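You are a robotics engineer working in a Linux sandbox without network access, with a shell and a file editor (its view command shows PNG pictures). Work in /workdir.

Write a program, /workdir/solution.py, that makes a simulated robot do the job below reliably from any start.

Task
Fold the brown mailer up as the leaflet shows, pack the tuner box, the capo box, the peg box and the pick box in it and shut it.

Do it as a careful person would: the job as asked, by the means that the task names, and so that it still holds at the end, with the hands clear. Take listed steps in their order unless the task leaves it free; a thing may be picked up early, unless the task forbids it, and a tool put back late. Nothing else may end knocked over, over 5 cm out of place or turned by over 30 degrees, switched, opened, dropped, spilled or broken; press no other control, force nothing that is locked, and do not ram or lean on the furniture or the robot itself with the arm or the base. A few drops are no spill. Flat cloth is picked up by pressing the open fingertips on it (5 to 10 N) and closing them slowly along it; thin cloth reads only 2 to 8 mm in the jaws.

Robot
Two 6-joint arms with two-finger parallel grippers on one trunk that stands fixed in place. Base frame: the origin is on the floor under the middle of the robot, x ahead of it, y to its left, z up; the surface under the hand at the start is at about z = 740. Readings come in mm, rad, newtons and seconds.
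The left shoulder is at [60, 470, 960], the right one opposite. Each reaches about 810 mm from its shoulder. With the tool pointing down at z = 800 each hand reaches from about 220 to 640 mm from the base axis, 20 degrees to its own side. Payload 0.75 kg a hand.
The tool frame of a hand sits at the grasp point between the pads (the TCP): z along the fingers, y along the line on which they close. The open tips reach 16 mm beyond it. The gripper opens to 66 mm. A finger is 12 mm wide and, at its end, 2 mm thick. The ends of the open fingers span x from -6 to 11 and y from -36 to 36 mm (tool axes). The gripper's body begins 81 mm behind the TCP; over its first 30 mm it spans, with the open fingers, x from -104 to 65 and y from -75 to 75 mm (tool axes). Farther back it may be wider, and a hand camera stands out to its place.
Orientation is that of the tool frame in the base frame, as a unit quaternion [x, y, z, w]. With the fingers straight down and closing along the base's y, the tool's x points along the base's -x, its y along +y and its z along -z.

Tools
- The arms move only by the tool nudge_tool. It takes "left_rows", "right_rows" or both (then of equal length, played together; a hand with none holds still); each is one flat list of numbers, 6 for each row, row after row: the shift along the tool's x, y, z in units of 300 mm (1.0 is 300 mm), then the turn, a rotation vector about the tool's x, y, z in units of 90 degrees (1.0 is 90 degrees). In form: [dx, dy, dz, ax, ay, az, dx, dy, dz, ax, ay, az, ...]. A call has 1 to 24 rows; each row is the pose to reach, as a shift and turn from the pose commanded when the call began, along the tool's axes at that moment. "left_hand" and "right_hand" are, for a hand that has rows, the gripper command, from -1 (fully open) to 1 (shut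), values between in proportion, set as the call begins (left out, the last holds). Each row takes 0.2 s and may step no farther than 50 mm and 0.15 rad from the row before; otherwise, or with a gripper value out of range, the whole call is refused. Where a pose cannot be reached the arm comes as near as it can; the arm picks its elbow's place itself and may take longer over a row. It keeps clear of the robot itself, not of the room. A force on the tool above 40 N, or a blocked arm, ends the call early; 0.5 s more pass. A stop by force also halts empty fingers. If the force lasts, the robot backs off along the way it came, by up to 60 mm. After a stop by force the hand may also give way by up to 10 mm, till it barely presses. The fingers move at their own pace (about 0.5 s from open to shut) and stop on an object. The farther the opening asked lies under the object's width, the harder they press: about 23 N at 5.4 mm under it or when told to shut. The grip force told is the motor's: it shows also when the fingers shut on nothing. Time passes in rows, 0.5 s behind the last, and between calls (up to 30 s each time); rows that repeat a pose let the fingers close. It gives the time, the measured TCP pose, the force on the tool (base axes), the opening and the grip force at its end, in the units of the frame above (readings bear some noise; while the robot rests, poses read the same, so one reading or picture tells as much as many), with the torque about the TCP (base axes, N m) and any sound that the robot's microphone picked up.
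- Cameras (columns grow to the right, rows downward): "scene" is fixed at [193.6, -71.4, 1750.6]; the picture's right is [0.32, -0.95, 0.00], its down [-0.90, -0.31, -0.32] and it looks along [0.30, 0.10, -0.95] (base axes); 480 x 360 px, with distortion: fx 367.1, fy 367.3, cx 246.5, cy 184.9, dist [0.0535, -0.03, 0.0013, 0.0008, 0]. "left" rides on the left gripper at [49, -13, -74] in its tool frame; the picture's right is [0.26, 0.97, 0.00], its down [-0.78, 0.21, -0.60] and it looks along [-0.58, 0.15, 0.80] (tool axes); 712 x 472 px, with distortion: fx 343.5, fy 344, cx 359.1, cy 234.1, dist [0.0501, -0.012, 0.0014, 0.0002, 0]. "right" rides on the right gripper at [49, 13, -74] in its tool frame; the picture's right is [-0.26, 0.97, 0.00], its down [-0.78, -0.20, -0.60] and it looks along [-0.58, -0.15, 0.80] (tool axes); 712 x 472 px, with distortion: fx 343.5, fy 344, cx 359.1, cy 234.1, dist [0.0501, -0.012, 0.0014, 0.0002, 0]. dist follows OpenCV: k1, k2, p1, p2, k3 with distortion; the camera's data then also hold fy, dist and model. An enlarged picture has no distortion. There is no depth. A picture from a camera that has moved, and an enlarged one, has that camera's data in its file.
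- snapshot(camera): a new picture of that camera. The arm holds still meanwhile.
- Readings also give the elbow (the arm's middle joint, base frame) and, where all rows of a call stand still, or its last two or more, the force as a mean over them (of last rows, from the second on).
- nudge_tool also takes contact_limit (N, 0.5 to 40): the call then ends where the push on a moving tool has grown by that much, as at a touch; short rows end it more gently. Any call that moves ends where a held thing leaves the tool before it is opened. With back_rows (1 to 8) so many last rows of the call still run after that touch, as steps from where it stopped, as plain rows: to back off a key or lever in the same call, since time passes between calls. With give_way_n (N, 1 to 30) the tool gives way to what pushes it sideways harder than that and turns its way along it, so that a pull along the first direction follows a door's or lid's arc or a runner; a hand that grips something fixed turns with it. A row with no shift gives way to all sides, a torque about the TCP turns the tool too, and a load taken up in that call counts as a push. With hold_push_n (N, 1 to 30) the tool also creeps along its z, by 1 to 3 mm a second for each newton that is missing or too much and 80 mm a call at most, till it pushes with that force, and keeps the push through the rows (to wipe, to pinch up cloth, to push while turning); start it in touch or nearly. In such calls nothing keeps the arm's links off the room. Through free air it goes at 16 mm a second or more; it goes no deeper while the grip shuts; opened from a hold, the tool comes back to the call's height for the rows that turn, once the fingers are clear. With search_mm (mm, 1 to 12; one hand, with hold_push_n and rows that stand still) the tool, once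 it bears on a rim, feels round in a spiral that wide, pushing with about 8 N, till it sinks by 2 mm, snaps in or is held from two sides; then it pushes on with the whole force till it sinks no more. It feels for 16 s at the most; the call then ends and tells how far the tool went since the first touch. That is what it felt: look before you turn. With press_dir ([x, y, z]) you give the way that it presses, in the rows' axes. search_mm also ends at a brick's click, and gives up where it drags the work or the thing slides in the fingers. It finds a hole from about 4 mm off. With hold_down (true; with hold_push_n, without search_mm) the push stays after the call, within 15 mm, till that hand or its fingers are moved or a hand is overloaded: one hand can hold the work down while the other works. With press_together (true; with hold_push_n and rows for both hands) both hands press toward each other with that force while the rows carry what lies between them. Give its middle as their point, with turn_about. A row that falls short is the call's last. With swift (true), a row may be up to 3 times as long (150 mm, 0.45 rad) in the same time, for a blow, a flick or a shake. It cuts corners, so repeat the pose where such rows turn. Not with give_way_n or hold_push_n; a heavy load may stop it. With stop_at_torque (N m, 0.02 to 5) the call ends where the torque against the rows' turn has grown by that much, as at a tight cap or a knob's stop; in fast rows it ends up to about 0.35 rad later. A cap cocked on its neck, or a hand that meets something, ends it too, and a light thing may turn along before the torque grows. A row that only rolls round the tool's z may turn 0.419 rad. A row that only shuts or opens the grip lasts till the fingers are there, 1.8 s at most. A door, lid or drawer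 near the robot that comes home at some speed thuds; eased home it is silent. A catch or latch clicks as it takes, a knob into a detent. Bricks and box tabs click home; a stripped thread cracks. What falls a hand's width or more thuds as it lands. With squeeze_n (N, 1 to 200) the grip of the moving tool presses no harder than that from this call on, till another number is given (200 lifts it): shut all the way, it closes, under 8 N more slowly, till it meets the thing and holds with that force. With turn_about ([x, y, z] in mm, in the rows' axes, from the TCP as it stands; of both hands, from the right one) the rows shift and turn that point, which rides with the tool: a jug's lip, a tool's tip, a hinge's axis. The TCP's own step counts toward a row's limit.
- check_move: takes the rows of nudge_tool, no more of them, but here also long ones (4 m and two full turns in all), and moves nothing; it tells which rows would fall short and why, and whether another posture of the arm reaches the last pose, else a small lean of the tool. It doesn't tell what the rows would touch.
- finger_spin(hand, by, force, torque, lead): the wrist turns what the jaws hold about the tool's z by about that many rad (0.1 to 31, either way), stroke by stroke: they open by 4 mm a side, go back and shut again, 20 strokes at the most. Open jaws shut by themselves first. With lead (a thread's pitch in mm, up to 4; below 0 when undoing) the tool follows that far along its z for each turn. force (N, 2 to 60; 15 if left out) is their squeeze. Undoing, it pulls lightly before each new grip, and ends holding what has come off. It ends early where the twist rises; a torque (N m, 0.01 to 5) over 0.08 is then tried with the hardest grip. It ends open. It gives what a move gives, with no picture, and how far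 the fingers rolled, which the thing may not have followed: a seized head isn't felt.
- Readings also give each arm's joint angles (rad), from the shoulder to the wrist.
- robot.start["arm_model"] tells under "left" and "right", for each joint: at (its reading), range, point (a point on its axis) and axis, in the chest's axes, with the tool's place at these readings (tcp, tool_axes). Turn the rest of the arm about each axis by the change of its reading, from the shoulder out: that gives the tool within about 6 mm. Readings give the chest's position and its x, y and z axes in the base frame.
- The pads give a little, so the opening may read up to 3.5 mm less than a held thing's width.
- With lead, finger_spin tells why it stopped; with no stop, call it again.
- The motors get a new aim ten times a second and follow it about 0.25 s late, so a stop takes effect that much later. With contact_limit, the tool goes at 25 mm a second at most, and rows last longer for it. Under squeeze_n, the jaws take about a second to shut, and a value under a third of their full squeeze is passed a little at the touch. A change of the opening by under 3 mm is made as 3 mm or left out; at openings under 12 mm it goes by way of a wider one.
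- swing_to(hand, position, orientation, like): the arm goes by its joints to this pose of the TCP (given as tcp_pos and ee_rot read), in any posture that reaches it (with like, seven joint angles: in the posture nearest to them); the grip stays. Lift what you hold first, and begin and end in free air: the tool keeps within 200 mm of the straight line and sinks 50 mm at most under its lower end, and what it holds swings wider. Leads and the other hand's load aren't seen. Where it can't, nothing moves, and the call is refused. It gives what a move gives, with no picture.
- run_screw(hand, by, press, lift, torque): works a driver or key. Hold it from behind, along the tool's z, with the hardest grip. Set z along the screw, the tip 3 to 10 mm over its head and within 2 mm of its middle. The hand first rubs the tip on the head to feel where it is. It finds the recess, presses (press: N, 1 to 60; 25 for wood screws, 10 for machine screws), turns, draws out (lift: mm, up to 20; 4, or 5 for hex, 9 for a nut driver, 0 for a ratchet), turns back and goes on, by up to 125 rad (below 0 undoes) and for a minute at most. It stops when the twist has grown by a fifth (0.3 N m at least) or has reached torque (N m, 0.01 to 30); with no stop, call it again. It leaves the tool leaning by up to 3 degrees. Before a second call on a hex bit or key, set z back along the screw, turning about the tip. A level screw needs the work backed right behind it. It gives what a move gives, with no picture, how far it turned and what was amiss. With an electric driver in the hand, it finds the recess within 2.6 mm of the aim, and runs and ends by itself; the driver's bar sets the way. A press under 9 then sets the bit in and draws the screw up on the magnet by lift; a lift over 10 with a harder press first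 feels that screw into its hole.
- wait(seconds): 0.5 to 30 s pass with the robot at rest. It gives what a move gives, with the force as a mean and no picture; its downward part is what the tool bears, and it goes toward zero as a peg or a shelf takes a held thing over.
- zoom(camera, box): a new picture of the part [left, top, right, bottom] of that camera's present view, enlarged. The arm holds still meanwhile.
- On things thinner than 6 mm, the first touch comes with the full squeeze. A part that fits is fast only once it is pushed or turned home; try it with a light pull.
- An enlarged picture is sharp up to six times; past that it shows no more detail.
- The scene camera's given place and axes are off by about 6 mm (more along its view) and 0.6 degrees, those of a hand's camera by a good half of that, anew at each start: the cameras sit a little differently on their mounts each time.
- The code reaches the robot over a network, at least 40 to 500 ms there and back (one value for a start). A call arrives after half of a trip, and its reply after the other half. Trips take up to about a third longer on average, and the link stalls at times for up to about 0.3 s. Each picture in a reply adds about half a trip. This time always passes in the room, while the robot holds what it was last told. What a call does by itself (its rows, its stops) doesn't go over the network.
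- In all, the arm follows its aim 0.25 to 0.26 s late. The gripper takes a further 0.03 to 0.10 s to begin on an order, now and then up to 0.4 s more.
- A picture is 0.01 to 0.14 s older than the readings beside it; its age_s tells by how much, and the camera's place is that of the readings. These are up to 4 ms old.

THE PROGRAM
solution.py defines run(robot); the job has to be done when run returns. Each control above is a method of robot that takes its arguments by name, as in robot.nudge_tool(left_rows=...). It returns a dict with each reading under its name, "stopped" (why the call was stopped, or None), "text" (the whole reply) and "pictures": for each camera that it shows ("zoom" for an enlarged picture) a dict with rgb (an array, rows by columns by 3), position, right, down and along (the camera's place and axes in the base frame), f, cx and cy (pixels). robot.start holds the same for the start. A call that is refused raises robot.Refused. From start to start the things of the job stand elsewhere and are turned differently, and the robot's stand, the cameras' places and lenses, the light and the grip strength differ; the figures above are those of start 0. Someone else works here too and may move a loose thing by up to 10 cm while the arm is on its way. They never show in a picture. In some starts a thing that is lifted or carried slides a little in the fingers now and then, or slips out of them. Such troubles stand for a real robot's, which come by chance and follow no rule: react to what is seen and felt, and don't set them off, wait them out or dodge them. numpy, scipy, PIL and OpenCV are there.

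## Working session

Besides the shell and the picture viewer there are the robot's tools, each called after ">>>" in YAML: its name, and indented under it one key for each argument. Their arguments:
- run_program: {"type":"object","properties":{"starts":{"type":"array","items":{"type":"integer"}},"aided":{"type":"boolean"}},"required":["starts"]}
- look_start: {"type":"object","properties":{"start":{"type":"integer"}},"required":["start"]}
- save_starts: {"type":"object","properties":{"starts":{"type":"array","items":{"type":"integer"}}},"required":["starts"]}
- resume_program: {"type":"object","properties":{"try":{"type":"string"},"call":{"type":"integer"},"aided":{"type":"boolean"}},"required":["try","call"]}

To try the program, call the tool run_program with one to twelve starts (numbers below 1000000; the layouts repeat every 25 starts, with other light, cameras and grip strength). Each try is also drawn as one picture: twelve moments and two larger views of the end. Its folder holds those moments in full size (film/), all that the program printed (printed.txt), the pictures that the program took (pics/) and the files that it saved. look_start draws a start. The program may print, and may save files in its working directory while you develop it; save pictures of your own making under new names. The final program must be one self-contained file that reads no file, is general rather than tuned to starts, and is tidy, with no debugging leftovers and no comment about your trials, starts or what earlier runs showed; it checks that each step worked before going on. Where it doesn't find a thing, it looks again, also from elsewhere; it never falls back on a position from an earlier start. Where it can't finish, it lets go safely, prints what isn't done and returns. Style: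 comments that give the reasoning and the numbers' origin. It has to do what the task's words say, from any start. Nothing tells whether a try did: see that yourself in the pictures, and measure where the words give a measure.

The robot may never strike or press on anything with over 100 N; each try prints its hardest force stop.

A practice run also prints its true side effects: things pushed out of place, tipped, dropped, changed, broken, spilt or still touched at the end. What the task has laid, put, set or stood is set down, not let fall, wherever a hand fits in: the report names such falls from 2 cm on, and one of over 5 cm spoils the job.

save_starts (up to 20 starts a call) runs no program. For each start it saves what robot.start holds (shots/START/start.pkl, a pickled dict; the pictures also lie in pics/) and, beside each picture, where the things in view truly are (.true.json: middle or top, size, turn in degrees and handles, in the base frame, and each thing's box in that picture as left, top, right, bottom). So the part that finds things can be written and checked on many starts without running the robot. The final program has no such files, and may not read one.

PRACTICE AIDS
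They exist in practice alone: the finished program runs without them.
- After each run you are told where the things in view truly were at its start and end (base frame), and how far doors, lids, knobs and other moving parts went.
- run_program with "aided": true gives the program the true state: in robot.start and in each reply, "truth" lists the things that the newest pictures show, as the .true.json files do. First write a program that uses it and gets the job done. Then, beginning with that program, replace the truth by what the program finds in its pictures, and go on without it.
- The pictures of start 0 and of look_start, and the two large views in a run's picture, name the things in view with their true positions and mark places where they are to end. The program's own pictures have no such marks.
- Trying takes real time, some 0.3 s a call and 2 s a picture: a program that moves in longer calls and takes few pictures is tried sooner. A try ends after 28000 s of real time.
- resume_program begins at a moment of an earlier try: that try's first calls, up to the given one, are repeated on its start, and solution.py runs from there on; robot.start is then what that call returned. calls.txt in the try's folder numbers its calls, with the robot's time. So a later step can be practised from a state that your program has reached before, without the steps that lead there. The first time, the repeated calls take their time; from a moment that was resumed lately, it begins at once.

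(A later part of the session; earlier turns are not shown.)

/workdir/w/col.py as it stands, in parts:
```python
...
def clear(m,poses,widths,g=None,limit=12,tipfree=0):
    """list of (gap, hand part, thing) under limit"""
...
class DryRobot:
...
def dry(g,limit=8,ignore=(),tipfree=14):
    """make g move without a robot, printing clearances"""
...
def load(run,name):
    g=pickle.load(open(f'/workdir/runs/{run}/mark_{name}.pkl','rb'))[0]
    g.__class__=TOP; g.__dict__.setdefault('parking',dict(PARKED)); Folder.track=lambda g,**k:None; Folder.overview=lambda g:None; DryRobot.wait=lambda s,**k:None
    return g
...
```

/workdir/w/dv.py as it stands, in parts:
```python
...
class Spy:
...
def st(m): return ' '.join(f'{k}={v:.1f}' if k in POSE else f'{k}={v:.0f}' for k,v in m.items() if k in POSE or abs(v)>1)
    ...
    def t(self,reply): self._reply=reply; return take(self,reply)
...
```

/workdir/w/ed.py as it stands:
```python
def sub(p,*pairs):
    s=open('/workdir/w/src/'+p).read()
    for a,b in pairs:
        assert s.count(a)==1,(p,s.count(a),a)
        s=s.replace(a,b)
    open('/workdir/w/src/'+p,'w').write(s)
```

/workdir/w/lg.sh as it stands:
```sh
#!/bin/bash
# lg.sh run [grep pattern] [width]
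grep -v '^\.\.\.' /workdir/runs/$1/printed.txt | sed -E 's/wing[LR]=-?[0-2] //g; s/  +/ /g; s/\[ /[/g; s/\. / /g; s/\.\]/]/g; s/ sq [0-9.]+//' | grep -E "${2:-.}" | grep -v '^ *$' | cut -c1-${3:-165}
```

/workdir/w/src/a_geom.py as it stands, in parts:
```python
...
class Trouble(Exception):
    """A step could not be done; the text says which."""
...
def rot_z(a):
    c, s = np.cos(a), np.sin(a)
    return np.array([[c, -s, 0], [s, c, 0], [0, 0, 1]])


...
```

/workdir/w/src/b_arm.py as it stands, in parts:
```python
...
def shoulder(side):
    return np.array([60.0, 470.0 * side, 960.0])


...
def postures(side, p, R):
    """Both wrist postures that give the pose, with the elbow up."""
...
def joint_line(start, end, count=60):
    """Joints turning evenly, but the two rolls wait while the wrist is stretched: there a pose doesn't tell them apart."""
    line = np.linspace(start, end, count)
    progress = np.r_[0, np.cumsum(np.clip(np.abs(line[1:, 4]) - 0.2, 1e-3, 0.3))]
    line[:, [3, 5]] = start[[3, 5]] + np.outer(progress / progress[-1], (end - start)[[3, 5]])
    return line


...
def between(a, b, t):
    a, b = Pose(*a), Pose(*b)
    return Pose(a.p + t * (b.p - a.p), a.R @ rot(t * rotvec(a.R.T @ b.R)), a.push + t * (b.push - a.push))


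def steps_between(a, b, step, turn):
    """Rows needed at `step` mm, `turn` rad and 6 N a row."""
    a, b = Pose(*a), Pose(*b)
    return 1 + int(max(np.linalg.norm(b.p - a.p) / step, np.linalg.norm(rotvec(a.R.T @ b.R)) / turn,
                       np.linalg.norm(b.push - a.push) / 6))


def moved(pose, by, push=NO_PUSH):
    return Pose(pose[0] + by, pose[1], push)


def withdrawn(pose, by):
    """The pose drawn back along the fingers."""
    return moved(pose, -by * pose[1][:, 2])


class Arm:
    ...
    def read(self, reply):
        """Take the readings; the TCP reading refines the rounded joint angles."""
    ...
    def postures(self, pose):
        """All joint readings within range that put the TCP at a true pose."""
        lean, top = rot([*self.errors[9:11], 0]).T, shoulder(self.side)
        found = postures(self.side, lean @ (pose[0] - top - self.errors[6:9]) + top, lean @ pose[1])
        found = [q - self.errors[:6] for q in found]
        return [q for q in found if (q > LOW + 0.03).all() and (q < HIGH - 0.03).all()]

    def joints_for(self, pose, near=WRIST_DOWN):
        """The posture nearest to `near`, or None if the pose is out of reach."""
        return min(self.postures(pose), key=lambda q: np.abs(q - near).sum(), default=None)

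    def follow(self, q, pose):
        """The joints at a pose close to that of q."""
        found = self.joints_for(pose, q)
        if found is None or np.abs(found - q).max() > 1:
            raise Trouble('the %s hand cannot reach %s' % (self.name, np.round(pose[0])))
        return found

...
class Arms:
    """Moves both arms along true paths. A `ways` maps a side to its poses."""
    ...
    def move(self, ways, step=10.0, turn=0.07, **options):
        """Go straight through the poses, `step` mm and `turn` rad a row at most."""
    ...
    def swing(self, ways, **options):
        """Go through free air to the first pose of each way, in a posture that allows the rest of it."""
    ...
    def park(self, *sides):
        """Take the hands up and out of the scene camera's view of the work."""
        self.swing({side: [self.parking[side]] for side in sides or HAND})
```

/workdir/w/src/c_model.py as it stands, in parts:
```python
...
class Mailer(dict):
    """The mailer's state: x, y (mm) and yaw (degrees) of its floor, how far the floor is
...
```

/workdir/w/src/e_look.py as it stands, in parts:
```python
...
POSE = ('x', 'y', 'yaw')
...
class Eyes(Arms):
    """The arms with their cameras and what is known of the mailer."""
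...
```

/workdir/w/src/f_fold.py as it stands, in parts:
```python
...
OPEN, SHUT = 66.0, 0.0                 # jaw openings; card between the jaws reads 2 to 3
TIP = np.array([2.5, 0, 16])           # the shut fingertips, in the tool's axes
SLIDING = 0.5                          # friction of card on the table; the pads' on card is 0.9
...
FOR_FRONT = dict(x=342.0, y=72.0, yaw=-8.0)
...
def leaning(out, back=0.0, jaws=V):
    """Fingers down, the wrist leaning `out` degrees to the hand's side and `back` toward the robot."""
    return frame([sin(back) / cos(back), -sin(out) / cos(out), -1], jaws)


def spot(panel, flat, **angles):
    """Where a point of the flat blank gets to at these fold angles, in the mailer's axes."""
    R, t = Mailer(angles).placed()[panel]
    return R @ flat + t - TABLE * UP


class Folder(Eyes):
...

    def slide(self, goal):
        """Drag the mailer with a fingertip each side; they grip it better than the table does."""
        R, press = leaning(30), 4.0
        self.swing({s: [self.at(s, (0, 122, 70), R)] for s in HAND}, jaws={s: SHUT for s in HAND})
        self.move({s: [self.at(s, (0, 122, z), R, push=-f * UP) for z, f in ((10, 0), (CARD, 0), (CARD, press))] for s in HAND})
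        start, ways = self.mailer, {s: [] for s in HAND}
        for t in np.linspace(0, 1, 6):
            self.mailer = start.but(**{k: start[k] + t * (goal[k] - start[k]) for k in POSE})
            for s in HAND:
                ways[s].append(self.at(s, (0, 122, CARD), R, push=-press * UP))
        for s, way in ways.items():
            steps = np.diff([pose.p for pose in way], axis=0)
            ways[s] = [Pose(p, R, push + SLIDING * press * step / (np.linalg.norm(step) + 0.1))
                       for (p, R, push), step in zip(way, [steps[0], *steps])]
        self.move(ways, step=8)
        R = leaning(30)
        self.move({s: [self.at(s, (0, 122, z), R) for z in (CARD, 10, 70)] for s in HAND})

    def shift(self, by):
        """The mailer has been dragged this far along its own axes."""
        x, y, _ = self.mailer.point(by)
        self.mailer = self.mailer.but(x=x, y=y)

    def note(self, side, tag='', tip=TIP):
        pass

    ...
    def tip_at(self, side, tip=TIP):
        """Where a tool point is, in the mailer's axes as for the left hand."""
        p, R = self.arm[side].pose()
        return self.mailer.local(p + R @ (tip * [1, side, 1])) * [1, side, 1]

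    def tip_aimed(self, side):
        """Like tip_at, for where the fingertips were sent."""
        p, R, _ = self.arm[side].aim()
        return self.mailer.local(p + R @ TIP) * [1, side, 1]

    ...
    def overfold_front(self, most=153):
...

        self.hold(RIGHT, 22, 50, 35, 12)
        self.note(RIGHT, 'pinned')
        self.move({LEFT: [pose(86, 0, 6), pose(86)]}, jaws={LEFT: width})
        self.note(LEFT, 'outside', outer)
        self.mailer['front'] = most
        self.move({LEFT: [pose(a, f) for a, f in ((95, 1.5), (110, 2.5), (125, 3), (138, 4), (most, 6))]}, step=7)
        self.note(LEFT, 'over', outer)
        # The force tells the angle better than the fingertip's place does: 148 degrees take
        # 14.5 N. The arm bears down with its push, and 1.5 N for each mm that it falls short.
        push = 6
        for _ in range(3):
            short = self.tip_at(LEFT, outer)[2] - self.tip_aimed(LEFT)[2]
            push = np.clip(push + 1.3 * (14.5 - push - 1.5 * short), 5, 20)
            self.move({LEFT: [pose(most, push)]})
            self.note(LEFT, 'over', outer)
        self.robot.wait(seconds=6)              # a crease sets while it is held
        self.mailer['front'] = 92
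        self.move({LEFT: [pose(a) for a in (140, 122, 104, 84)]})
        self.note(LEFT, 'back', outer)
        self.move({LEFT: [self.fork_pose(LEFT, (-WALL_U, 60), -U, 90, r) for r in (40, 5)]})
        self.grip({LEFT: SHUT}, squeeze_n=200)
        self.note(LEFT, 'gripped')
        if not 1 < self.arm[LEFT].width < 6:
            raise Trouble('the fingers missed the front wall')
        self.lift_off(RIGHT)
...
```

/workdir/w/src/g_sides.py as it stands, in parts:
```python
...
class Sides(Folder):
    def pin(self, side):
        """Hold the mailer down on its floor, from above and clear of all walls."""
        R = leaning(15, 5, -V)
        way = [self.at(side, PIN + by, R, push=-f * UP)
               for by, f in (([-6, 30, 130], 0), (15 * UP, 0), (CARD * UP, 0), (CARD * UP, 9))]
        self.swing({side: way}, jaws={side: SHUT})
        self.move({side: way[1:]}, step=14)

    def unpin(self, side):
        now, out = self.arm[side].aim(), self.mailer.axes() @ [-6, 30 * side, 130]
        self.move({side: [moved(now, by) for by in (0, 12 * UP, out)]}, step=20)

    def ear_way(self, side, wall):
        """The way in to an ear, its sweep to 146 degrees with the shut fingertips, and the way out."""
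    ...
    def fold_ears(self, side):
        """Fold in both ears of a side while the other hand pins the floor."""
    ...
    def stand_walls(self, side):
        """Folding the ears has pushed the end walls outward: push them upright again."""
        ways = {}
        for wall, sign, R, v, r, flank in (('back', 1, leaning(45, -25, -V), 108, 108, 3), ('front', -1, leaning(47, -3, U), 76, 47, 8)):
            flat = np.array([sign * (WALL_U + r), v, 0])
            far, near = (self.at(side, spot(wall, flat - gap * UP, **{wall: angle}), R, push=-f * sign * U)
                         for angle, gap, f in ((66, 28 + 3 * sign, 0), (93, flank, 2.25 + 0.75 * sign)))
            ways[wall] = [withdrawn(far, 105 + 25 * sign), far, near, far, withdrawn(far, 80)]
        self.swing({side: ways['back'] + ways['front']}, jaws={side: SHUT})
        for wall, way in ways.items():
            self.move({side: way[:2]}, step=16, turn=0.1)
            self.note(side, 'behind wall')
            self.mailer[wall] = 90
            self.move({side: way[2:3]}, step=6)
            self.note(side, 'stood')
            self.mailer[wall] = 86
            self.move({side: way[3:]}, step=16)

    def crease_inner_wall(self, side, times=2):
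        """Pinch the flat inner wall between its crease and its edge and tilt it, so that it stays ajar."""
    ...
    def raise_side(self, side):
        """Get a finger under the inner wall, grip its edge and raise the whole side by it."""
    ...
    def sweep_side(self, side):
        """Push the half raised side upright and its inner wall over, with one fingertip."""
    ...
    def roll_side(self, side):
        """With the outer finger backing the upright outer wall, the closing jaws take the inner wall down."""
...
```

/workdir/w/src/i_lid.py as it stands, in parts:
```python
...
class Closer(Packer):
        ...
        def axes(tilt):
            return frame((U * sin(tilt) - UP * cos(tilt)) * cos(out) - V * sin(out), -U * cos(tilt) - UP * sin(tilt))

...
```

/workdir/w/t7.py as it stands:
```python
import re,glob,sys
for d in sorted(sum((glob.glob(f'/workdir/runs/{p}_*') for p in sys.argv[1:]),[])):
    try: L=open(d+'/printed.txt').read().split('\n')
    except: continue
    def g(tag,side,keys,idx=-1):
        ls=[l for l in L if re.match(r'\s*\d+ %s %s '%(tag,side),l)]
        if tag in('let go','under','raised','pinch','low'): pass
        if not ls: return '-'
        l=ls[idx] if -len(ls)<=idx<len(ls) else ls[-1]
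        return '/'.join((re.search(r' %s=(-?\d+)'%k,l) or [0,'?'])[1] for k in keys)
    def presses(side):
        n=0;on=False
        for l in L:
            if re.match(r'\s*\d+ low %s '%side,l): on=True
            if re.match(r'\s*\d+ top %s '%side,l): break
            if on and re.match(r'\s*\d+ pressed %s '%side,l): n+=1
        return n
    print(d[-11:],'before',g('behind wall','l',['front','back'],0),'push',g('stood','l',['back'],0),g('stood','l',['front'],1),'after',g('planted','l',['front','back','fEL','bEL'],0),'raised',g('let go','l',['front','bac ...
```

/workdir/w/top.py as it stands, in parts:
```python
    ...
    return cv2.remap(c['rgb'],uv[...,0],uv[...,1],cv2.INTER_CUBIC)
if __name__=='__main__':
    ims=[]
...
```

```bash
cd /workdir/w; python - <<'EOF'
from ed import sub
s=open('src/f_fold.py').read()
a=s.index("        # The force tells the angle better"); b=s.index("        self.mailer['front'] = 92")
s=s[:a]+'''        # A little harder where it fell short. Past 150 degrees the side panels would bend the ears backward.
        short = self.tip_at(LEFT, outer)[2] - self.tip_aimed(LEFT)[2]
        self.move({LEFT: [pose(most, np.clip(6 + 0.6 * short, 5, 9))]})
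        self.note(LEFT, 'over', outer)
        self.robot.wait(seconds=8)              # a crease sets while it is held
'''+s[b:]
a=s.index("    def slide(self"); b=s.index("    def shift(self")
s=s[:a]+'''    def slide(self, goal):
        """Drag the mailer with a fingertip each side; they grip it better than the table does."""
        press, start = 4.0, self.mailer
        places = [start.but(**{k: start[k] + t * (goal[k] - start[k]) for k in POSE}) for t in np.linspace(0, 1, 6)]

        def pose(side, mailer, z, f=0):
            # The wrist leans to the robot's side however the mailer is turned.
            return mailer.tcp(side, (0, 122, z), rot_z(-side * np.radians(mailer['yaw'])) @ leaning(30), TIP, -f * UP)

        down = {s: [pose(s, start, z, f) for z, f in ((70, 0), (10, 0), (CARD, 0), (CARD, press))] for s in HAND}
        drag = {s: [pose(s, place, CARD, press) for place in places] for s in HAND}
        for s, way in drag.items():
            steps = np.diff([p for p, _, _ in way], axis=0)
            drag[s] = [Pose(p, R, push + SLIDING * press * step / (np.linalg.norm(step) + 0.1))
                       for (p, R, push), step in zip(way, [steps[0], *steps])]
        self.swing({s: down[s] + drag[s] for s in HAND}, jaws={s: SHUT for s in HAND})
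        self.move({s: down[s][1:] for s in HAND})
        self.mailer = places[-1]
        self.move(drag, step=8)
        self.move({s: [pose(s, self.mailer, z) for z in (CARD, 10, 70)] for s in HAND})

'''+s[b:]
open('src/f_fold.py','w').write(s)
EOF
cat > sv.py <<'EOF'
"""dry survey: which steps fail for which mailer poses and calibrations"""
from col import *
import copy
def calibs(n=6):
    fs=sorted(glob.glob('/workdir/runs/09[26]_*/mark_make_room.pkl'))
    return [f.split('/')[-2] for f in fs][:n]
def quick():
    def play(self,paths,jaws=None,**o):
        for s,w in (jaws or {}).items(): self.arm[s].width=w or 2.0
        for s,p in paths.items(): self.arm[s].q=self.arm[s].wanted=p[-1][0]; self.arm[s].push=p[-1][1]
        if getattr(self,'clicky',0): self.heard+=['click']*2
    Arms.play=play; Folder.note=lambda *a,**k:None; Eyes.free_line=lambda g,arm,goal: joint_line(arm.wanted,goal,4)
    import b_arm; b_arm.paced=lambda lines:{s:[(l[-1],NO_PUSH)] for s,l in lines.items()}
def fresh(run,**state):
    g=load(run,'make_room'); g.robot=DryRobot(); g.clicky=1
    Folder.track=lambda g,*a,**k:None
    for a in g.arm.values(): a.in_step=True
    g.mailer=Mailer(**state); return g
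def test(run,f,**state):
    import traceback
    g=fresh(run,**state)
    try: f(g); return None
    except Trouble as e: return '/'.join(f'{t.name}:{t.lineno}' for t in traceback.extract_tb(e.__traceback__)[2:-1] if t.name not in('move','swing'))+' '+str(e)[4:]
EOF
cat > t9.py <<'EOF'
from sv import *
quick(); R=calibs(12); print(R)
# slide from many starts
rng=np.random.default_rng(0); bad=0
for i in range(150):
    s=dict(x=rng.uniform(290,420),y=rng.uniform(-100,160),yaw=rng.uniform(-50,50))
    r=test(R[i%len(R)],lambda g:g.slide(FOR_FRONT),**s)
    if r: bad+=1; print(st(s),r)
print(bad)
EOF
time python t9.py; python - <<'EOF'
import json,glob
for d in sorted(glob.glob('/workdir/shots/*'),key=lambda d:int(d.split('/')[-1]) if d.split('/')[-1].isdigit() else 0):
    f=glob.glob(d+'/**/*scene*.true.json',recursive=True)
    if f:
        T=json.load(open(f[0])); T=T if isinstance(T,list) else T.get('things',T)
        m=[t for t in T if t['name']=='brown mailer'][0]; print(d.split('/')[-1],[round(v) for v in m['centre'][:2]],round((m['yaw']+180)%180-90),end=' | ')
EOF
```

```text
['092_start34', '092_start35', '092_start36', '092_start37', '092_start38', '092_start39', '096_start34', '096_start40', '096_start41', '096_start42', '096_start43', '096_start44']
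x=402.3 y=155.1 yaw=45.7 slide:56 right hand cannot work at [492.  62. 824.]
1
0 [350, 24] 14 | 1 [323, -29] -11 | 2 [359, 21] -25 | 3 [337, -20] -13 | 4 [349, 60] -7 | 5 [339, 17] -16 | 6 [326, 47] 27 | 7 [355, -96] 35 | 8 [331, 62] 25 | 9 [333, 53] 19 | 10 [345, -27] 13 | 11 [344, 24] 5 | 12 [364, 46] 26 | 13 [349, 72] -8 | 14 [344, -31] -25 | 15 [355, 20] -32 | 16 [322, 95] -11 | 17 [342, 0] 13 | 18 [335, 63] 5 | 19 [316, 9] -17 | 20 [335, 66] -26 | 21 [330, 50] 11 | 22 [340, 112] -5 | 23 [315, 67] 4 | 24 [313, 78] -7 | 
real	0m3.638s
user	0m3.432s
sys	0m0.124s
```

```bash
cd /workdir/w; cat > t10.py <<'EOF'
from sv import *
from collections import Counter
quick(); R=calibs(12)
def grid(name,f,xs,ys,yaws,runs=R[::2],**state):
    print('==',name); why=Counter()
    print('      '+'   '.join(f'yaw{w:<{len(ys)*2-4}}' for w in yaws))
    for x in xs:
        row=[]
        for w in yaws:
            c=''
            for y in ys:
                r=[test(run,f,x=x,y=y,yaw=w,**state) for run in runs]; n=sum(map(bool,r)); c+=(str(n) if n else '.')+' '
                why.update(re.sub(r'\[.*','',v) for v in r if v)
            row.append(c)
        print(x,' ','  '.join(row))
    for k,v in why.most_common(4): print('   ',v,k)
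if __name__=='__main__':
    E=dict(front=80,back=78); EE=dict(E,frontearL=84,frontearR=84,backearL=84,backearR=84)
    grid('ears',lambda g:[(g.pin(-s),g.fold_ears(s),g.park(s),g.unpin(-s),g.park(-s)) for s in (RIGHT,LEFT)],range(380,421,8),(-15,0,15),(-7,-3.5,0,3.5,7),runs=R[::4],**E)
    grid('stand',lambda g:(g.pin(RIGHT),g.stand_walls(LEFT)),range(380,421,8),(-15,0,15),(-7,-3.5,0,3.5,7),runs=R[::4],**EE)
EOF
time python t10.py
```

```text
== ears
      yaw-7   yaw-3.5   yaw0    yaw3.5   yaw7 
380   1 3 3   . . 3   . . .   1 . .   3 2 . 
388   1 3 3   . . 3   . . .   1 . .   3 2 . 
396   1 3 3   . . 3   . . .   1 . .   3 2 . 
404   1 3 3   . . 3   . . .   1 . .   3 2 . 
412   3 3 3   . . 3   . . .   1 . .   3 2 3 
420   3 3 3   . . 3   . . .   1 . .   3 3 3 
    73 fold_ears:61 right hand cannot work at 
    34 fold_ears:61 left hand cannot work at 
== stand
      yaw-7   yaw-3.5   yaw0    yaw3.5   yaw7 
380   3 3 3   . . .   . . .   . . .   . . . 
388   3 3 3   3 2 .   . . .   . . .   . . . 
396   3 3 3   3 3 3   . . .   . . .   . . . 
404   3 3 3   3 3 3   . . .   . . .   . . . 
412   3 3 3   3 3 3   3 3 1   . . .   . . . 
420   3 3 3   3 3 3   3 3 3   . . .   . . . 
    111 stand_walls:80 left hand cannot work at 
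real	0m24.180s
user	0m23.923s
sys	0m0.117s
```

```bash
cd /workdir/w; cat > t11.py <<'EOF'
from sv import *
quick(); R=calibs(12)
def why(g,side,way,tag):
    a=g.arm[side]; out=[]
    for i,p in enumerate(way):
        lean, top = rot([*a.errors[9:11], 0]).T, shoulder(side)
        f=postures(side, lean @ (p[0] - top - a.errors[6:9]) + top, lean @ p[1])
        if not f: out.append(f'{i}:far'); continue
        q=min(f,key=lambda q:np.abs(q-WRIST_DOWN).sum())-a.errors[:6]; d=np.minimum(q-LOW,HIGH-q)
        out.append(f'{i}:q{d.argmin()}={d.min():.2f}')
    print(tag,' '.join(out))
for stt in (dict(x=398,y=0,yaw=0),dict(x=398,y=15,yaw=-6),dict(x=410,y=-15,yaw=6)):
  g=fresh(R[0],front=80,back=78,**stt); print(stt)
  for side in (RIGHT,LEFT):
    for w in ('front','back'): why(g,side,sum(g.ear_way(side,w),[]),HAND[side]+w)
EOF
python t11.py
```

```text
{'x': 398, 'y': 0, 'yaw': 0}
rightfront 0:q2=0.57 1:q1=0.72 2:q1=0.72 3:q1=0.71 4:q1=0.68 5:q1=0.65 6:q1=0.62 7:q1=0.60 8:q1=0.59 9:q1=0.58 10:q1=0.57 11:q1=0.58 12:q1=0.59 13:q1=0.60 14:q1=0.62 15:q1=0.81
rightback 0:q5=-0.13 1:q5=-0.02 2:q5=0.04 3:q5=0.33 4:q1=0.48 5:q1=0.54 6:q1=0.59 7:q1=0.61 8:q1=0.61 9:q5=0.58 10:q3=0.25 11:q5=0.54 12:q1=0.61 13:q1=0.61 14:q1=0.58 15:q1=0.78
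leftfront 0:q2=0.57 1:q1=0.71 2:q1=0.71 3:q1=0.70 4:q1=0.67 5:q1=0.64 6:q1=0.61 7:q1=0.59 8:q1=0.58 9:q1=0.57 10:q1=0.56 11:q1=0.56 12:q1=0.58 13:q1=0.59 14:q1=0.61 15:q1=0.80
leftback 0:q5=-0.02 1:q5=-0.14 2:q5=-0.07 3:q5=0.21 4:q1=0.47 5:q1=0.53 6:q1=0.58 7:q1=0.60 8:q1=0.60 9:q1=0.58 10:q3=0.16 11:q1=0.58 12:q1=0.60 13:q1=0.60 14:q1=0.57 15:q1=0.77
{'x': 398, 'y': 15, 'yaw': -6}
rightfront 0:q2=0.59 1:q1=0.71 2:q1=0.72 3:q1=0.71 4:q1=0.69 5:q1=0.67 6:q1=0.64 7:q1=0.62 8:q1=0.60 9:q1=0.59 10:q1=0.58 11:q1=0.58 12:q1=0.60 13:q1=0.62 14:q1=0.64 15:q1=0.85
rightback 0:q5=-0.00 1:q1=0.30 2:q1=0.37 3:q1=0.46 4:q1=0.52 5:q1=0.57 6:q1=0.61 7:q1=0.62 8:q5=0.58 9:q3=0.37 10:q1=0.55 11:q3=0.42 12:q5=0.56 13:q1=0.62 14:q1=0.61 15:q1=0.82
leftfront 0:q2=0.60 1:q1=0.71 2:q1=0.71 3:q1=0.68 4:q1=0.65 5:q1=0.62 6:q1=0.58 7:q1=0.57 8:q1=0.56 9:q1=0.55 10:q1=0.55 11:q1=0.55 12:q1=0.56 13:q1=0.57 14:q1=0.58 15:q1=0.76
leftback 0:q5=0.03 1:q5=0.00 2:q5=-0.10 3:q5=0.17 4:q1=0.42 5:q1=0.49 6:q1=0.55 7:q1=0.59 8:q1=0.60 9:q1=0.59 10:q1=0.56 11:q1=0.58 12:q1=0.60 13:q1=0.58 14:q1=0.54 15:q1=0.72
{'x': 410, 'y': -15, 'yaw': 6}
rightfront 0:q2=0.63 1:q1=0.71 2:q1=0.71 3:q1=0.68 4:q1=0.65 5:q1=0.61 6:q1=0.58 7:q1=0.56 8:q1=0.55 9:q1=0.54 10:q1=0.54 11:q1=0.54 12:q1=0.55 13:q1=0.56 14:q1=0.58 15:q5=0.70
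rightback 0:q5=-0.05 1:q5=-0.08 2:q5=-0.02 3:q5=0.26 4:q1=0.40 5:q1=0.48 6:q1=0.54 7:q1=0.58 8:q1=0.59 9:q1=0.58 10:q1=0.56 11:q1=0.58 12:q1=0.59 13:q1=0.58 14:q1=0.54 15:q1=0.71
leftfront 0:q2=0.62 1:q1=0.69 2:q1=0.70 3:q1=0.69 4:q1=0.67 5:q1=0.64 6:q1=0.61 7:q1=0.59 8:q1=0.57 9:q1=0.56 10:q1=0.55 11:q1=0.56 12:q1=0.57 13:q1=0.59 14:q1=0.61 15:q1=0.82
leftback 0:q5=-0.03 1:q1=0.26 2:q1=0.34 3:q1=0.43 4:q1=0.49 5:q1=0.54 6:q1=0.58 7:q1=0.60 8:q1=0.58 9:q3=0.25 10:q1=0.53 11:q3=0.30 12:q1=0.58 13:q1=0.60 14:q1=0.58 15:q1=0.79
```

```bash
cd /workdir/w; cat > t11.py <<'EOF'
from sv import *
quick(); R=calibs(12)
def trace(g,side,way,tag):
    a=g.arm[side]
    for q in a.postures(way[0]):
        Q=[q]; msg=''
        for i,(p0,p1) in enumerate(zip(way,way[1:])):
            try:
                for t in np.linspace(0,1,1+steps_between(p0,p1,15,.07))[1:]: q=a.follow(q,between(p0,p1,t))
            except Trouble: msg=f'FAIL at {i+1}'; break
            Q.append(q)
        Q=np.array(Q); print(tag,msg)
        for j in (3,4,5): print('   q%d'%j,' '.join('%5.2f'%v for v in Q[:,j]))
for stt in (dict(x=398,y=0,yaw=0),dict(x=398,y=15,yaw=-6)):
  g=fresh(R[0],front=80,back=78,**stt); print(stt)
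  for side in (RIGHT,):
    trace(g,side,sum(g.ear_way(side,'front'),[])+sum(g.ear_way(side,'back'),[]),HAND[side])
EOF
python t11.py
```

```text
{'x': 398, 'y': 0, 'yaw': 0}
right 
   q3 -0.58 -0.41 -0.56 -0.85 -1.09 -1.28 -1.40 -1.44 -1.45 -1.45 -1.44 -1.45 -1.45 -1.44 -1.40 -1.58 -2.13 -2.06 -2.03 -1.89 -1.69 -1.51 -1.29 -0.93 -0.34 -0.03  0.34  0.01 -0.32 -0.96 -1.30 -1.46
   q4 -0.45 -0.51 -0.48 -0.49 -0.52 -0.57 -0.61 -0.60 -0.59 -0.58 -0.57 -0.58 -0.59 -0.60 -0.61 -0.67 -1.28 -1.17 -1.13 -0.97 -0.84 -0.71 -0.56 -0.42 -0.34 -0.28 -0.25 -0.27 -0.34 -0.43 -0.57 -0.62
   q5 -0.07 -0.19 -0.10  0.12  0.33  0.49  0.61  0.67  0.72  0.74  0.75  0.74  0.72  0.67  0.61  0.71 -0.04 -0.06 -0.13 -0.41 -0.71 -0.98 -1.24 -1.61 -2.19 -2.48 -2.83 -2.51 -2.21 -1.58 -1.22 -1.15
{'x': 398, 'y': 15, 'yaw': -6}
right FAIL at 26
   q3 -0.10 -0.06 -0.20 -0.51 -0.78 -1.01 -1.16 -1.21 -1.24 -1.25 -1.24 -1.25 -1.24 -1.21 -1.16 -1.35 -2.04 -1.96 -1.92 -1.74 -1.51 -1.28 -1.02 -0.59  0.09  0.46
   q4 -0.40 -0.46 -0.44 -0.44 -0.46 -0.49 -0.52 -0.51 -0.50 -0.49 -0.47 -0.48 -0.50 -0.51 -0.52 -0.56 -1.14 -1.04 -1.01 -0.86 -0.74 -0.63 -0.49 -0.36 -0.32 -0.28
   q5 -0.29 -0.32 -0.25 -0.02  0.20  0.39  0.53  0.60  0.65  0.69  0.70  0.69  0.65  0.60  0.53  0.64 -0.08 -0.10 -0.17 -0.46 -0.79 -1.07 -1.36 -1.80 -2.47 -2.82
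```

```bash
cd /workdir/w; python - <<'EOF'
from ed import sub
sub('g_sides.py',("""            ways[wall] = [withdrawn(far, 105 + 25 * sign), far, near, far, withdrawn(far, 80)]
""","""            beside = moved(far, self.mailer.axes() @ [0, 75 * side, 55])
            ways[wall] = [beside, far, near, far, beside]
"""))
EOF
cat > t11.py <<'EOF'
from t10 import *
E=dict(front=80,back=78); EE=dict(E,frontearL=84,frontearR=84,backearL=84,backearR=84)
grid('stand',lambda g:(g.pin(RIGHT),g.stand_walls(LEFT)),range(380,421,8),(-15,0,15),(-7,-3.5,0,3.5,7),runs=R[::4],**EE)
grid('crease+raise+roll L',lambda g:(g.pin(RIGHT),g.crease_inner_wall(LEFT),g.raise_side(LEFT),g.sweep_side(LEFT),g.roll_side(LEFT)),range(380,421,8),(-15,0,15),(-7,-3.5,0,3.5,7),runs=R[::6],**EE)
grid('crease+raise+roll R',lambda g:(g.pin(LEFT),g.crease_inner_wall(RIGHT),g.raise_side(RIGHT),g.sweep_side(RIGHT),g.roll_side(RIGHT)),range(372,421,8),(-5,15,35),(-9,-4.5,0,4.5,9),runs=R[::6],**EE)
EOF
sed -i 's/self.arm\[s\].width=w or 2.0/self.arm[s].width=(w or 2.0)+(8 if 35<w<47 else 0)/' sv.py; time python t11.py
cat > t12.py <<'EOF'
from col import *
g=load('096_start43','make_ears'); g.mailer.update(front=80,back=77); dry(g,limit=12)
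g.pin(RIGHT); g.crease_inner_wall=None; g.stand_walls(LEFT)
EOF
python t12.py
```

```text
== stand
      yaw-7   yaw-3.5   yaw0    yaw3.5   yaw7 
380   2 . .   . . .   . . .   . . .   . . . 
388   3 3 .   . . .   . . .   . . .   . . . 
396   3 3 3   . . .   . . .   . . .   . . . 
404   3 3 3   3 . .   . . .   . . .   . . . 
412   3 3 3   3 3 2   . . .   . . .   . . . 
420   3 3 3   3 3 3   2 . .   . . .   . . . 
    66 stand_walls:81 left hand cannot work at 
== crease+raise+roll L
      yaw-7   yaw-3.5   yaw0    yaw3.5   yaw7 
380   . 2 2   . . .   . . .   . . .   . . . 
388   . 2 2   . . .   . . .   . . .   . . . 
396   . 2 2   . . .   . . .   . . .   . . . 
404   . 2 2   . . .   . . .   . . .   . . . 
412   . 2 2   . . .   . . .   . . .   . . . 
420   . 2 2   . . .   . . .   . . .   . . . 
    24 sweep_side:164 left hand cannot work at 
== crease+raise+roll R
      yaw-9   yaw-4.5   yaw0    yaw4.5   yaw9 
372   . . .   . . .   . . .   2 2 .   2 2 2 
380   . . .   . . .   . . .   2 2 .   2 2 2 
388   . . .   . . .   . . .   2 2 .   2 2 2 
396   . . .   . . .   . . .   2 2 .   2 2 2 
404   . . .   . . .   . . .   2 2 .   2 2 2 
412   . . .   . . .   . . .   2 2 .   2 2 2 
420   . . .   . . .   . . .   2 2 .   2 2 2 
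    70 sweep_side:164 right hand cannot work at 
pin:30 n=29    
pin:31 n=12 Rf+/frontearR:10@10   
stand_walls:81 n=29 Rf+/frontearR:10@0   
stand_walls:83 n=7 Rf+/frontearR:10@0   
stand_walls:86 n=14 Lf+/wingL:-7@13 Lf-/wingL:-7@12 Rcam/lid:7@0 Rcam/wingR:7@0 Rf+/frontearR:10@0   
stand_walls:89 n=11 Lf-/wingL:-5@0 Lf+/wingL:-3@0 Rf+/frontearR:10@0 Rcam/lid:12@0 Rcam/wingR:12@0   
stand_walls:83 n=21 Rf+/frontearR:10@0 Rcam/lid:12@0 Rcam/wingR:12@0   
stand_walls:86 n=7 Lf+/frontearL:-5@6 Lf+/front:-5@6 Lf-/front:5@6 Lf-/frontearL:5@6 Rf+/front:8@0 Rf+/frontearR:9@0   
stand_walls:89 n=9 Lf+/front:-0@0 Lf+/frontearL:0@0 Rf+/frontearR:9@0 Rf+/front:11@0 Rcam/lid:12@0 Rcam/wingR:12@0   
real	0m27.742s
user	0m27.654s
sys	0m0.124s
```

```bash
cd /workdir/w; for st in make_end_walls make_ears make_left make_right fill make_flap; do echo -n "$st: "; grep -h "^## $st " /workdir/runs/0[7-9]*/printed.txt | grep -o '@[0-9,-]*' | tr '\n' ' '; echo; done
cat > t11.py <<'EOF'
from sv import *
quick(); R=calibs(12)
def trace(g,side,way,tag):
    a=g.arm[side]
    for q in a.postures(way[0]):
        Q=[q]; msg=''
        for i,(p0,p1) in enumerate(zip(way,way[1:])):
            try:
                for t in np.linspace(0,1,1+steps_between(p0,p1,15,.07))[1:]: q=a.follow(q,between(p0,p1,t))
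            except Trouble: msg=f'FAIL at {i+1}'; break
            Q.append(q)
        Q=np.array(Q); print(tag,msg)
        for j in (2,3,4,5): print('   q%d'%j,' '.join('%5.2f'%v for v in Q[:,j]))
if __name__=='__main__':
  for stt in (dict(x=398,y=0,yaw=0),dict(x=398,y=15,yaw=-7)):
    g=fresh(R[0],front=80,back=78,**stt); print(stt)
    def sw(self,ways,**o):
        for s,w in ways.items(): trace(self,s,w,HAND[s])
        raise Trouble('x')
    Folder.swing=sw
    try: g.sweep_side(LEFT)
    except Trouble: pass
EOF
python t11.py
```

```text
make_end_walls: @343,66,2 @345,56,2 @351,63,2 @346,58,1 @346,62,2 @350,60,2 @346,59,2 @346,62,3 @354,65,3 @336,68,3 @347,64,2 @344,57,2 @347,51,2 @345,53,2 @350,59,2 @339,64,2 @339,60,2 @341,59,2 @340,60,2 @341,59,1 
make_ears: @398,8,1 @404,1,0 @402,4,0 @395,-1,-1 @404,4,1 @406,20,8 @412,11,12 @395,10,0 @400,6,0 @397,2,0 @396,7,0 @395,13,1 @398,8,0 @404,0,-1 @404,4,0 @397,1,-1 @396,4,0 @401,2,0 @399,-1,-1 @394,9,0 @408,5,-1 @393,7,-1 @400,4,-1 @402,-1,-1 @404,-3,-2 @401,-1,-2 @406,3,-2 @400,4,-4 @401,0,-3 @403,-2,-5 @397,-3,-2 @398,-1,-2 
make_left: @288,470,-5 @88,749,50 @408,20,0 @391,26,0 @394,22,-1 @392,17,-1 @390,25,0 @395,31,0 @393,25,0 @401,20,-2 @399,19,-1 @391,17,-1 @394,21,0 @395,21,-1 @392,15,-1 @389,28,0 @404,23,-1 @399,20,-1 @401,16,-2 @400,13,-2 @398,17,-2 @404,20,-2 @392,12,-2 @393,16,-3 
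make_right: @386,11,0 @391,6,-1 @388,4,0 @386,6,0 @388,16,1 @390,6,-1 @391,8,0 @395,4,-2 @394,1,-2 @385,1,0 @389,6,0 @388,7,-1 @390,-1,-1 @387,14,0 @400,8,-1 @395,1,-2 @395,1,-2 @396,-3,-2 @391,2,-2 @398,6,-1 @385,-4,-2 @389,-1,-3 
fill: @392,8,0 @396,4,-2 @395,1,-2 @386,2,0 @390,6,0 @388,7,-1 @390,0,-1 @387,14,0 @400,9,-1 @396,1,-2 @396,2,-1 @396,-2,-2 @392,1,-2 @400,7,-1 @385,-4,-2 @390,-1,-3 
make_flap: @448,-3,-1 @443,-5,-1 @445,-1,-1 @443,7,1 @443,-8,-5 @453,-12,-3 @457,-20,-4 @452,-14,-4 @455,-24,-5 @458,-20,-5 @450,-23,-5 @453,-21,-5 @456,-19,-5 @454,-25,-6 @457,-18,-6 @463,-18,-5 @448,-21,-5 @453,-16,-5 @461,-20,-4 @462,-18,-5 @459,-20,-6 @461,-23,-6 @457,-19,-5 @463,-19,-5 @453,-21,-5 @456,-25,-6 
{'x': 398, 'y': 0, 'yaw': 0}
left 
   q2  2.12  2.10  1.96  1.94  1.89  1.84  1.80  1.77  1.75  1.43
   q3  0.17  0.23  0.21  0.30  0.37  0.42  0.40  0.40  0.41 -0.24
   q4  0.69  0.50  0.61  0.61  0.61  0.59  0.58  0.57  0.54  0.99
   q5 -2.74 -2.79 -2.64 -2.71 -2.73 -2.74 -2.70 -2.69 -2.69 -2.04
left FAIL at 9
   q2  2.12  2.10  1.96  1.94  1.89  1.84  1.80  1.77  1.75
   q3 -2.97 -2.91 -2.93 -2.84 -2.77 -2.72 -2.74 -2.74 -2.74
   q4 -0.57 -0.38 -0.49 -0.49 -0.48 -0.46 -0.46 -0.44 -0.42
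   q5  0.40  0.35  0.50  0.43  0.41  0.40  0.44  0.45  0.45
{'x': 398, 'y': 15, 'yaw': -7}
left FAIL at 1
   q2  2.02
   q3  0.23
   q4  0.76
   q5 -2.99
left FAIL at 9
   q2  2.02  2.00  1.91  1.89  1.84  1.81  1.77  1.76  1.74
   q3 -2.91 -2.84 -2.86 -2.77 -2.70 -2.65 -2.66 -2.65 -2.64
   q4 -0.64 -0.46 -0.56 -0.57 -0.56 -0.55 -0.53 -0.52 -0.49
   q5  0.15  0.10  0.25  0.19  0.17  0.17  0.20  0.21  0.21
```

```bash
cd /workdir/w; cat > t12.py <<'EOF'
from sv import *
R=calibs(12)
for out,back in ((45,-25),(45,-15),(45,-8),(52,-15),(52,-8),(38,-15)):
    Rm=leaning(out,back,-V); msg=''
    g=fresh(R[0],x=398,y=0,yaw=0,front=80,back=78,frontearL=84,backearL=84,frontearR=84,backearR=84)
    flat=np.array([WALL_U+108,108,0])
    for angle,gap,b in ((66,31,74),(93,3,93)):
        p=g.at(LEFT,spot('back',flat-gap*UP,back=angle),Rm)
        msg+=f' | {angle}: '+fmt(clear(g.mailer.but(back=b),{LEFT:p},{LEFT:0},g,25,14),4)
    ok=[]
    for x,y,w in ((398,0,0),(404,0,-3.5),(410,0,-5),(410,-15,-7),(420,-15,-7)):
        g.mailer.update(x=x,y=y,yaw=w); p=g.at(LEFT,spot('back',flat-31*UP,back=66),Rm); ok.append(g.arm[LEFT].joints_for(moved(p,[0,75,55])) is not None)
    print(out,back,ok,msg)
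EOF
python t12.py; python t7.py 092 096
```

```text
45 -25 [True, True, True, False, False]  | 66:  | 93: Lf-/wingL:-6 Lf+/wingL:-2
45 -15 [True, True, True, True, True]  | 66: Lf+/wingL:22 Lf-/wingL:22 | 93: Lf-/wingL:-6 Lf+/wingL:-6
45 -8 [True, True, True, True, True]  | 66: Lf+/wingL:16 Lf-/wingL:17 | 93: Lf+/wingL:-9 Lf-/wingL:-7
52 -15 [True, True, True, True, True]  | 66: Lf+/wingL:22 Lf-/wingL:22 | 93: Lf+/wingL:-7 Lf-/wingL:-6
52 -8 [True, True, True, True, True]  | 66: Lf+/wingL:16 Lf-/wingL:19 | 93: Lf+/wingL:-9 Lf-/wingL:-6
38 -15 [True, True, True, True, True]  | 66: Lf+/wingL:21 Lf-/wingL:21 | 93: Lf-/wingL:-7 Lf+/wingL:-5
092_start34 before 71/74 push 92 92 after 82/86/?/? raised 79/83 top 70/80/83 n 5 | R - 0
092_start35 before 77/76 push 92 92 after 87/86/?/? raised 84/84 top 89/84/84 n 1 | R 98/88/? 1
092_start36 before 74/76 push 92 92 after 87/87/?/? raised 84/85 top 94/85/85 n 2 | R 99/88/? 1
092_start37 before 75/76 push 92 92 after 88/86/?/? raised 84/84 top 91/84/84 n 1 | R 99/88/? 1
092_start38 before 76/76 push 92 92 after 90/86/?/? raised 85/84 top 93/85/85 n 1 | R 98/88/? 1
092_start39 before 77/75 push 92 92 after 88/87/?/? raised 83/83 top 89/84/84 n 2 | R 98/88/? 1
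096_start34 before - push - - after - raised - top - n 0 | R - 0
096_start40 before - push - - after - raised - top - n 0 | R - 0
096_start41 before - push - - after - raised - top - n 0 | R - 0
096_start42 before - push - - after - raised - top - n 0 | R - 0
096_start43 before 77/77 push 92 92 after 91/87/?/? raised 86/85 top 96/86/85 n 1 | R 98/88/? 1
096_start44 before 86/76 push 92 101 after 95/86/?/? raised 91/84 top 88/82/84 n 1 | R 98/83/? 1
```

```bash
cd /workdir/w; sed -n '1,54p' src/c_model.py; ./lg.sh 096_start41 ' (at ear|ear) [lr] ' 230; ./lg.sh 092_start38 ' (at ear|ear) [lr] ' 230
```

```text
from b_arm import *
# --------------------------------------------------------------------------
# The mailer. Its own axes: origin in the middle of the floor panel, u toward
# the lid, v to the left, z up from the table. The outlines were measured on
# pictures of the flat blank. A fold angle is 0 when flat, 90 when made.
# --------------------------------------------------------------------------
CARD = 3.0                     # thickness
HINGE_Z = CARD / 2             # creases lie in the card's middle plane
WALL_U = 55.5                  # creases of the front and back wall
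EAR_V, OUTER_V, TOP_V, INNER_V, EDGE_V = 90.0, 93.3, 150.4, 157.0, 211.3
LID_U, FLAP_U, WING_V = 112.3, 218.5, 82.1
TAG = {LEFT: 'L', RIGHT: 'R'}


def make_panels():
    """name -> (parent, point on the crease, crease axis, flat outline)."""
    def flip(points, su, sv):
        return [(su * u, sv * v) for u, v in points]

    def strip(u0, u1, v0, v1):
        return [(-u0, v0), (u0, v0), (u1, v1), (-u1, v1)]

    notch = [(-112 + 11 * sin(a), 11 * cos(a)) for a in range(0, 181, 45)]
    flap = [(FLAP_U, 76.8), (249.5, 76.8), (259.5, 74.1), (266.8, 66.8), (269.5, 56.8)]
    ear = [(58.8, EAR_V), (58.8, 137), (62, 140.2), (94.5, 140.2), (108, 116), (110.5, EAR_V)]
    wing = [(114.8, WING_V), (118, 95), (128, 108), (143, 120), (160, 129.2), (196, 129.2), (212.5, WING_V)]
    panels = {
        'floor': (None, None, None, strip(WALL_U, WALL_U, -OUTER_V, OUTER_V)),
        'front': ('floor', (-WALL_U, 0), (0, 1),
                  [(-WALL_U, -EAR_V), (-WALL_U, EAR_V), (-112, EAR_V)] + notch + [(-112, -EAR_V)]),
        'back': ('floor', (WALL_U, 0), (0, -1), [(WALL_U, -EAR_V), (WALL_U, EAR_V), (LID_U, EAR_V), (LID_U, -EAR_V)]),
        'lid': ('back', (LID_U, 0), (0, -1), [(LID_U, -WING_V), (LID_U, WING_V), (FLAP_U, WING_V), (FLAP_U, -WING_V)]),
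        'flap': ('lid', (FLAP_U, 0), (0, -1), flap + flip(flap[::-1], 1, -1)),
    }
    for s, t in TAG.items():
        panels['backear' + t] = ('back', (0, EAR_V * s), (s, 0), flip(ear, 1, s))
        panels['frontear' + t] = ('front', (0, EAR_V * s), (s, 0), flip(ear, -1, s))
        panels['outer' + t] = ('floor', (0, OUTER_V * s), (s, 0), strip(56.5, 56.5, OUTER_V * s, TOP_V * s))
        panels['top' + t] = ('outer' + t, (0, TOP_V * s), (s, 0), strip(53, 52.6, TOP_V * s, INNER_V * s))
        panels['inner' + t] = ('top' + t, (0, INNER_V * s), (s, 0), strip(52.6, 49.6, INNER_V * s, EDGE_V * s))
        panels['wing' + t] = ('lid', (0, WING_V * s), (s, 0), flip(wing, 1, s))
    return panels


PANELS = make_panels()


class Mailer(dict):
    """The mailer's state: x, y (mm) and yaw (degrees) of its floor, how far the floor is
    tipped up about its front crease, and every fold angle."""

    def __missing__(self, name):
        return 0.0

193 at ear r tip [-86.7 -123.5 10.7] lag [2.3 0.5 1.3] F [-3 -2 -0] w 0.0 back=84 bEL=-11 front=92 fEL=-33 fER=-32 @396,3,0
194 ear r tip [-33.7 -59.4 14.9] lag [3.6 0.9 1.9] F [-1 -1 1] w 0.0 back=84 bEL=-11 bER=-11 front=82 fEL=-33 fER=149 @396,3,0
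197 at ear r tip [83.4 -122.7 13.7] lag [1.4 -0.2 -1.4] F [-7 -3 2] w 0.0 back=84 bEL=-11 bER=-11 front=82 fEL=-33 @396,2,0
199 ear r tip [31.4 -59.6 17.9] lag [-0.9 1.1 0.4] F [-1 -2 0] w 0.0 back=79 bEL=-11 bER=146 front=82 fEL=-33 fER=124 @396,2,0
212 at ear l tip [-88.3 125.5 7.2] lag [3 -2.6 2.3] F [-5 7 2] w 0.0 back=78 bER=87 front=80 fEL=-37 fER=88 @399,1,-2
213 ear l tip [-33.3 58 18 ] lag [1.8 0.6 0.9] F [1 1 -1] w 0.0 back=78 bEL=-11 bER=87 front=77 fEL=154 fER=88 @401,0,-3
216 at ear l tip [86.6 123.6 10.9] lag [-1 -0.6 -1.1] F [-3 1 1] w 0.0 back=78 bEL=-10 bER=87 front=77 fER=88 @401,0,-3
218 ear l tip [35.9 59.5 21.8] lag [-3.7 -0.9 -1.3] F [1 1 0] w 0.0 back=78 bEL=3 bER=87 front=80 fEL=118 fER=88 @401,0,-3
192 at ear r tip [-84.1 -124 11.3] lag [-0.3 1 0.7] F [-2 -2 0] w 0.0 back=82 bEL=-10 front=88 fEL=-19 fER=-21 @400,1,-2
193 ear r tip [-32.5 -57.3 16.3] lag [2.4 -1.3 0.5] F [1 -0 1] w 0.0 back=82 bEL=-10 bER=-10 front=81 fEL=-19 fER=149 @400,0,-2
196 at ear r tip [84 -121.7 12.7] lag [1 -1.2 -1.2] F [-2 -1 -0] w 0.0 back=82 bEL=-10 bER=-10 front=81 fEL=-19 @400,0,-2
198 ear r tip [34.7 -58.8 20.9] lag [-3.7 0.3 -1.8] F [-1 -2 1] w 0.0 back=76 bEL=-10 bER=149 front=82 fEL=-19 fER=115 @400,0,-2
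211 at ear l tip [-86.6 123.2 8 ] lag [1.4 -0.2 1.5] F [-1 2 -1] w 0.0 back=76 bER=88 front=74 fEL=-17 fER=77 @401,-1,-2
212 ear l tip [-34.1 59 17.7] lag [2.6 -0.5 1.3] F [-2 2 0] w 0.0 back=76 bEL=-10 bER=88 front=82 fEL=148 fER=77 @401,-1,-2
215 at ear l tip [85.5 122 8 ] lag [0.4 1 0.3] F [5 -2 -2] w 0.0 back=76 bEL=-10 bER=88 front=82 fER=77 @401,-1,-2
217 ear l tip [35 59.8 22 ] lag [-2 -1.3 -0.5] F [-0 -0 1] w 0.0 back=76 bEL=145 bER=88 front=82 fEL=112 fER=77 @401,-1,-2
```

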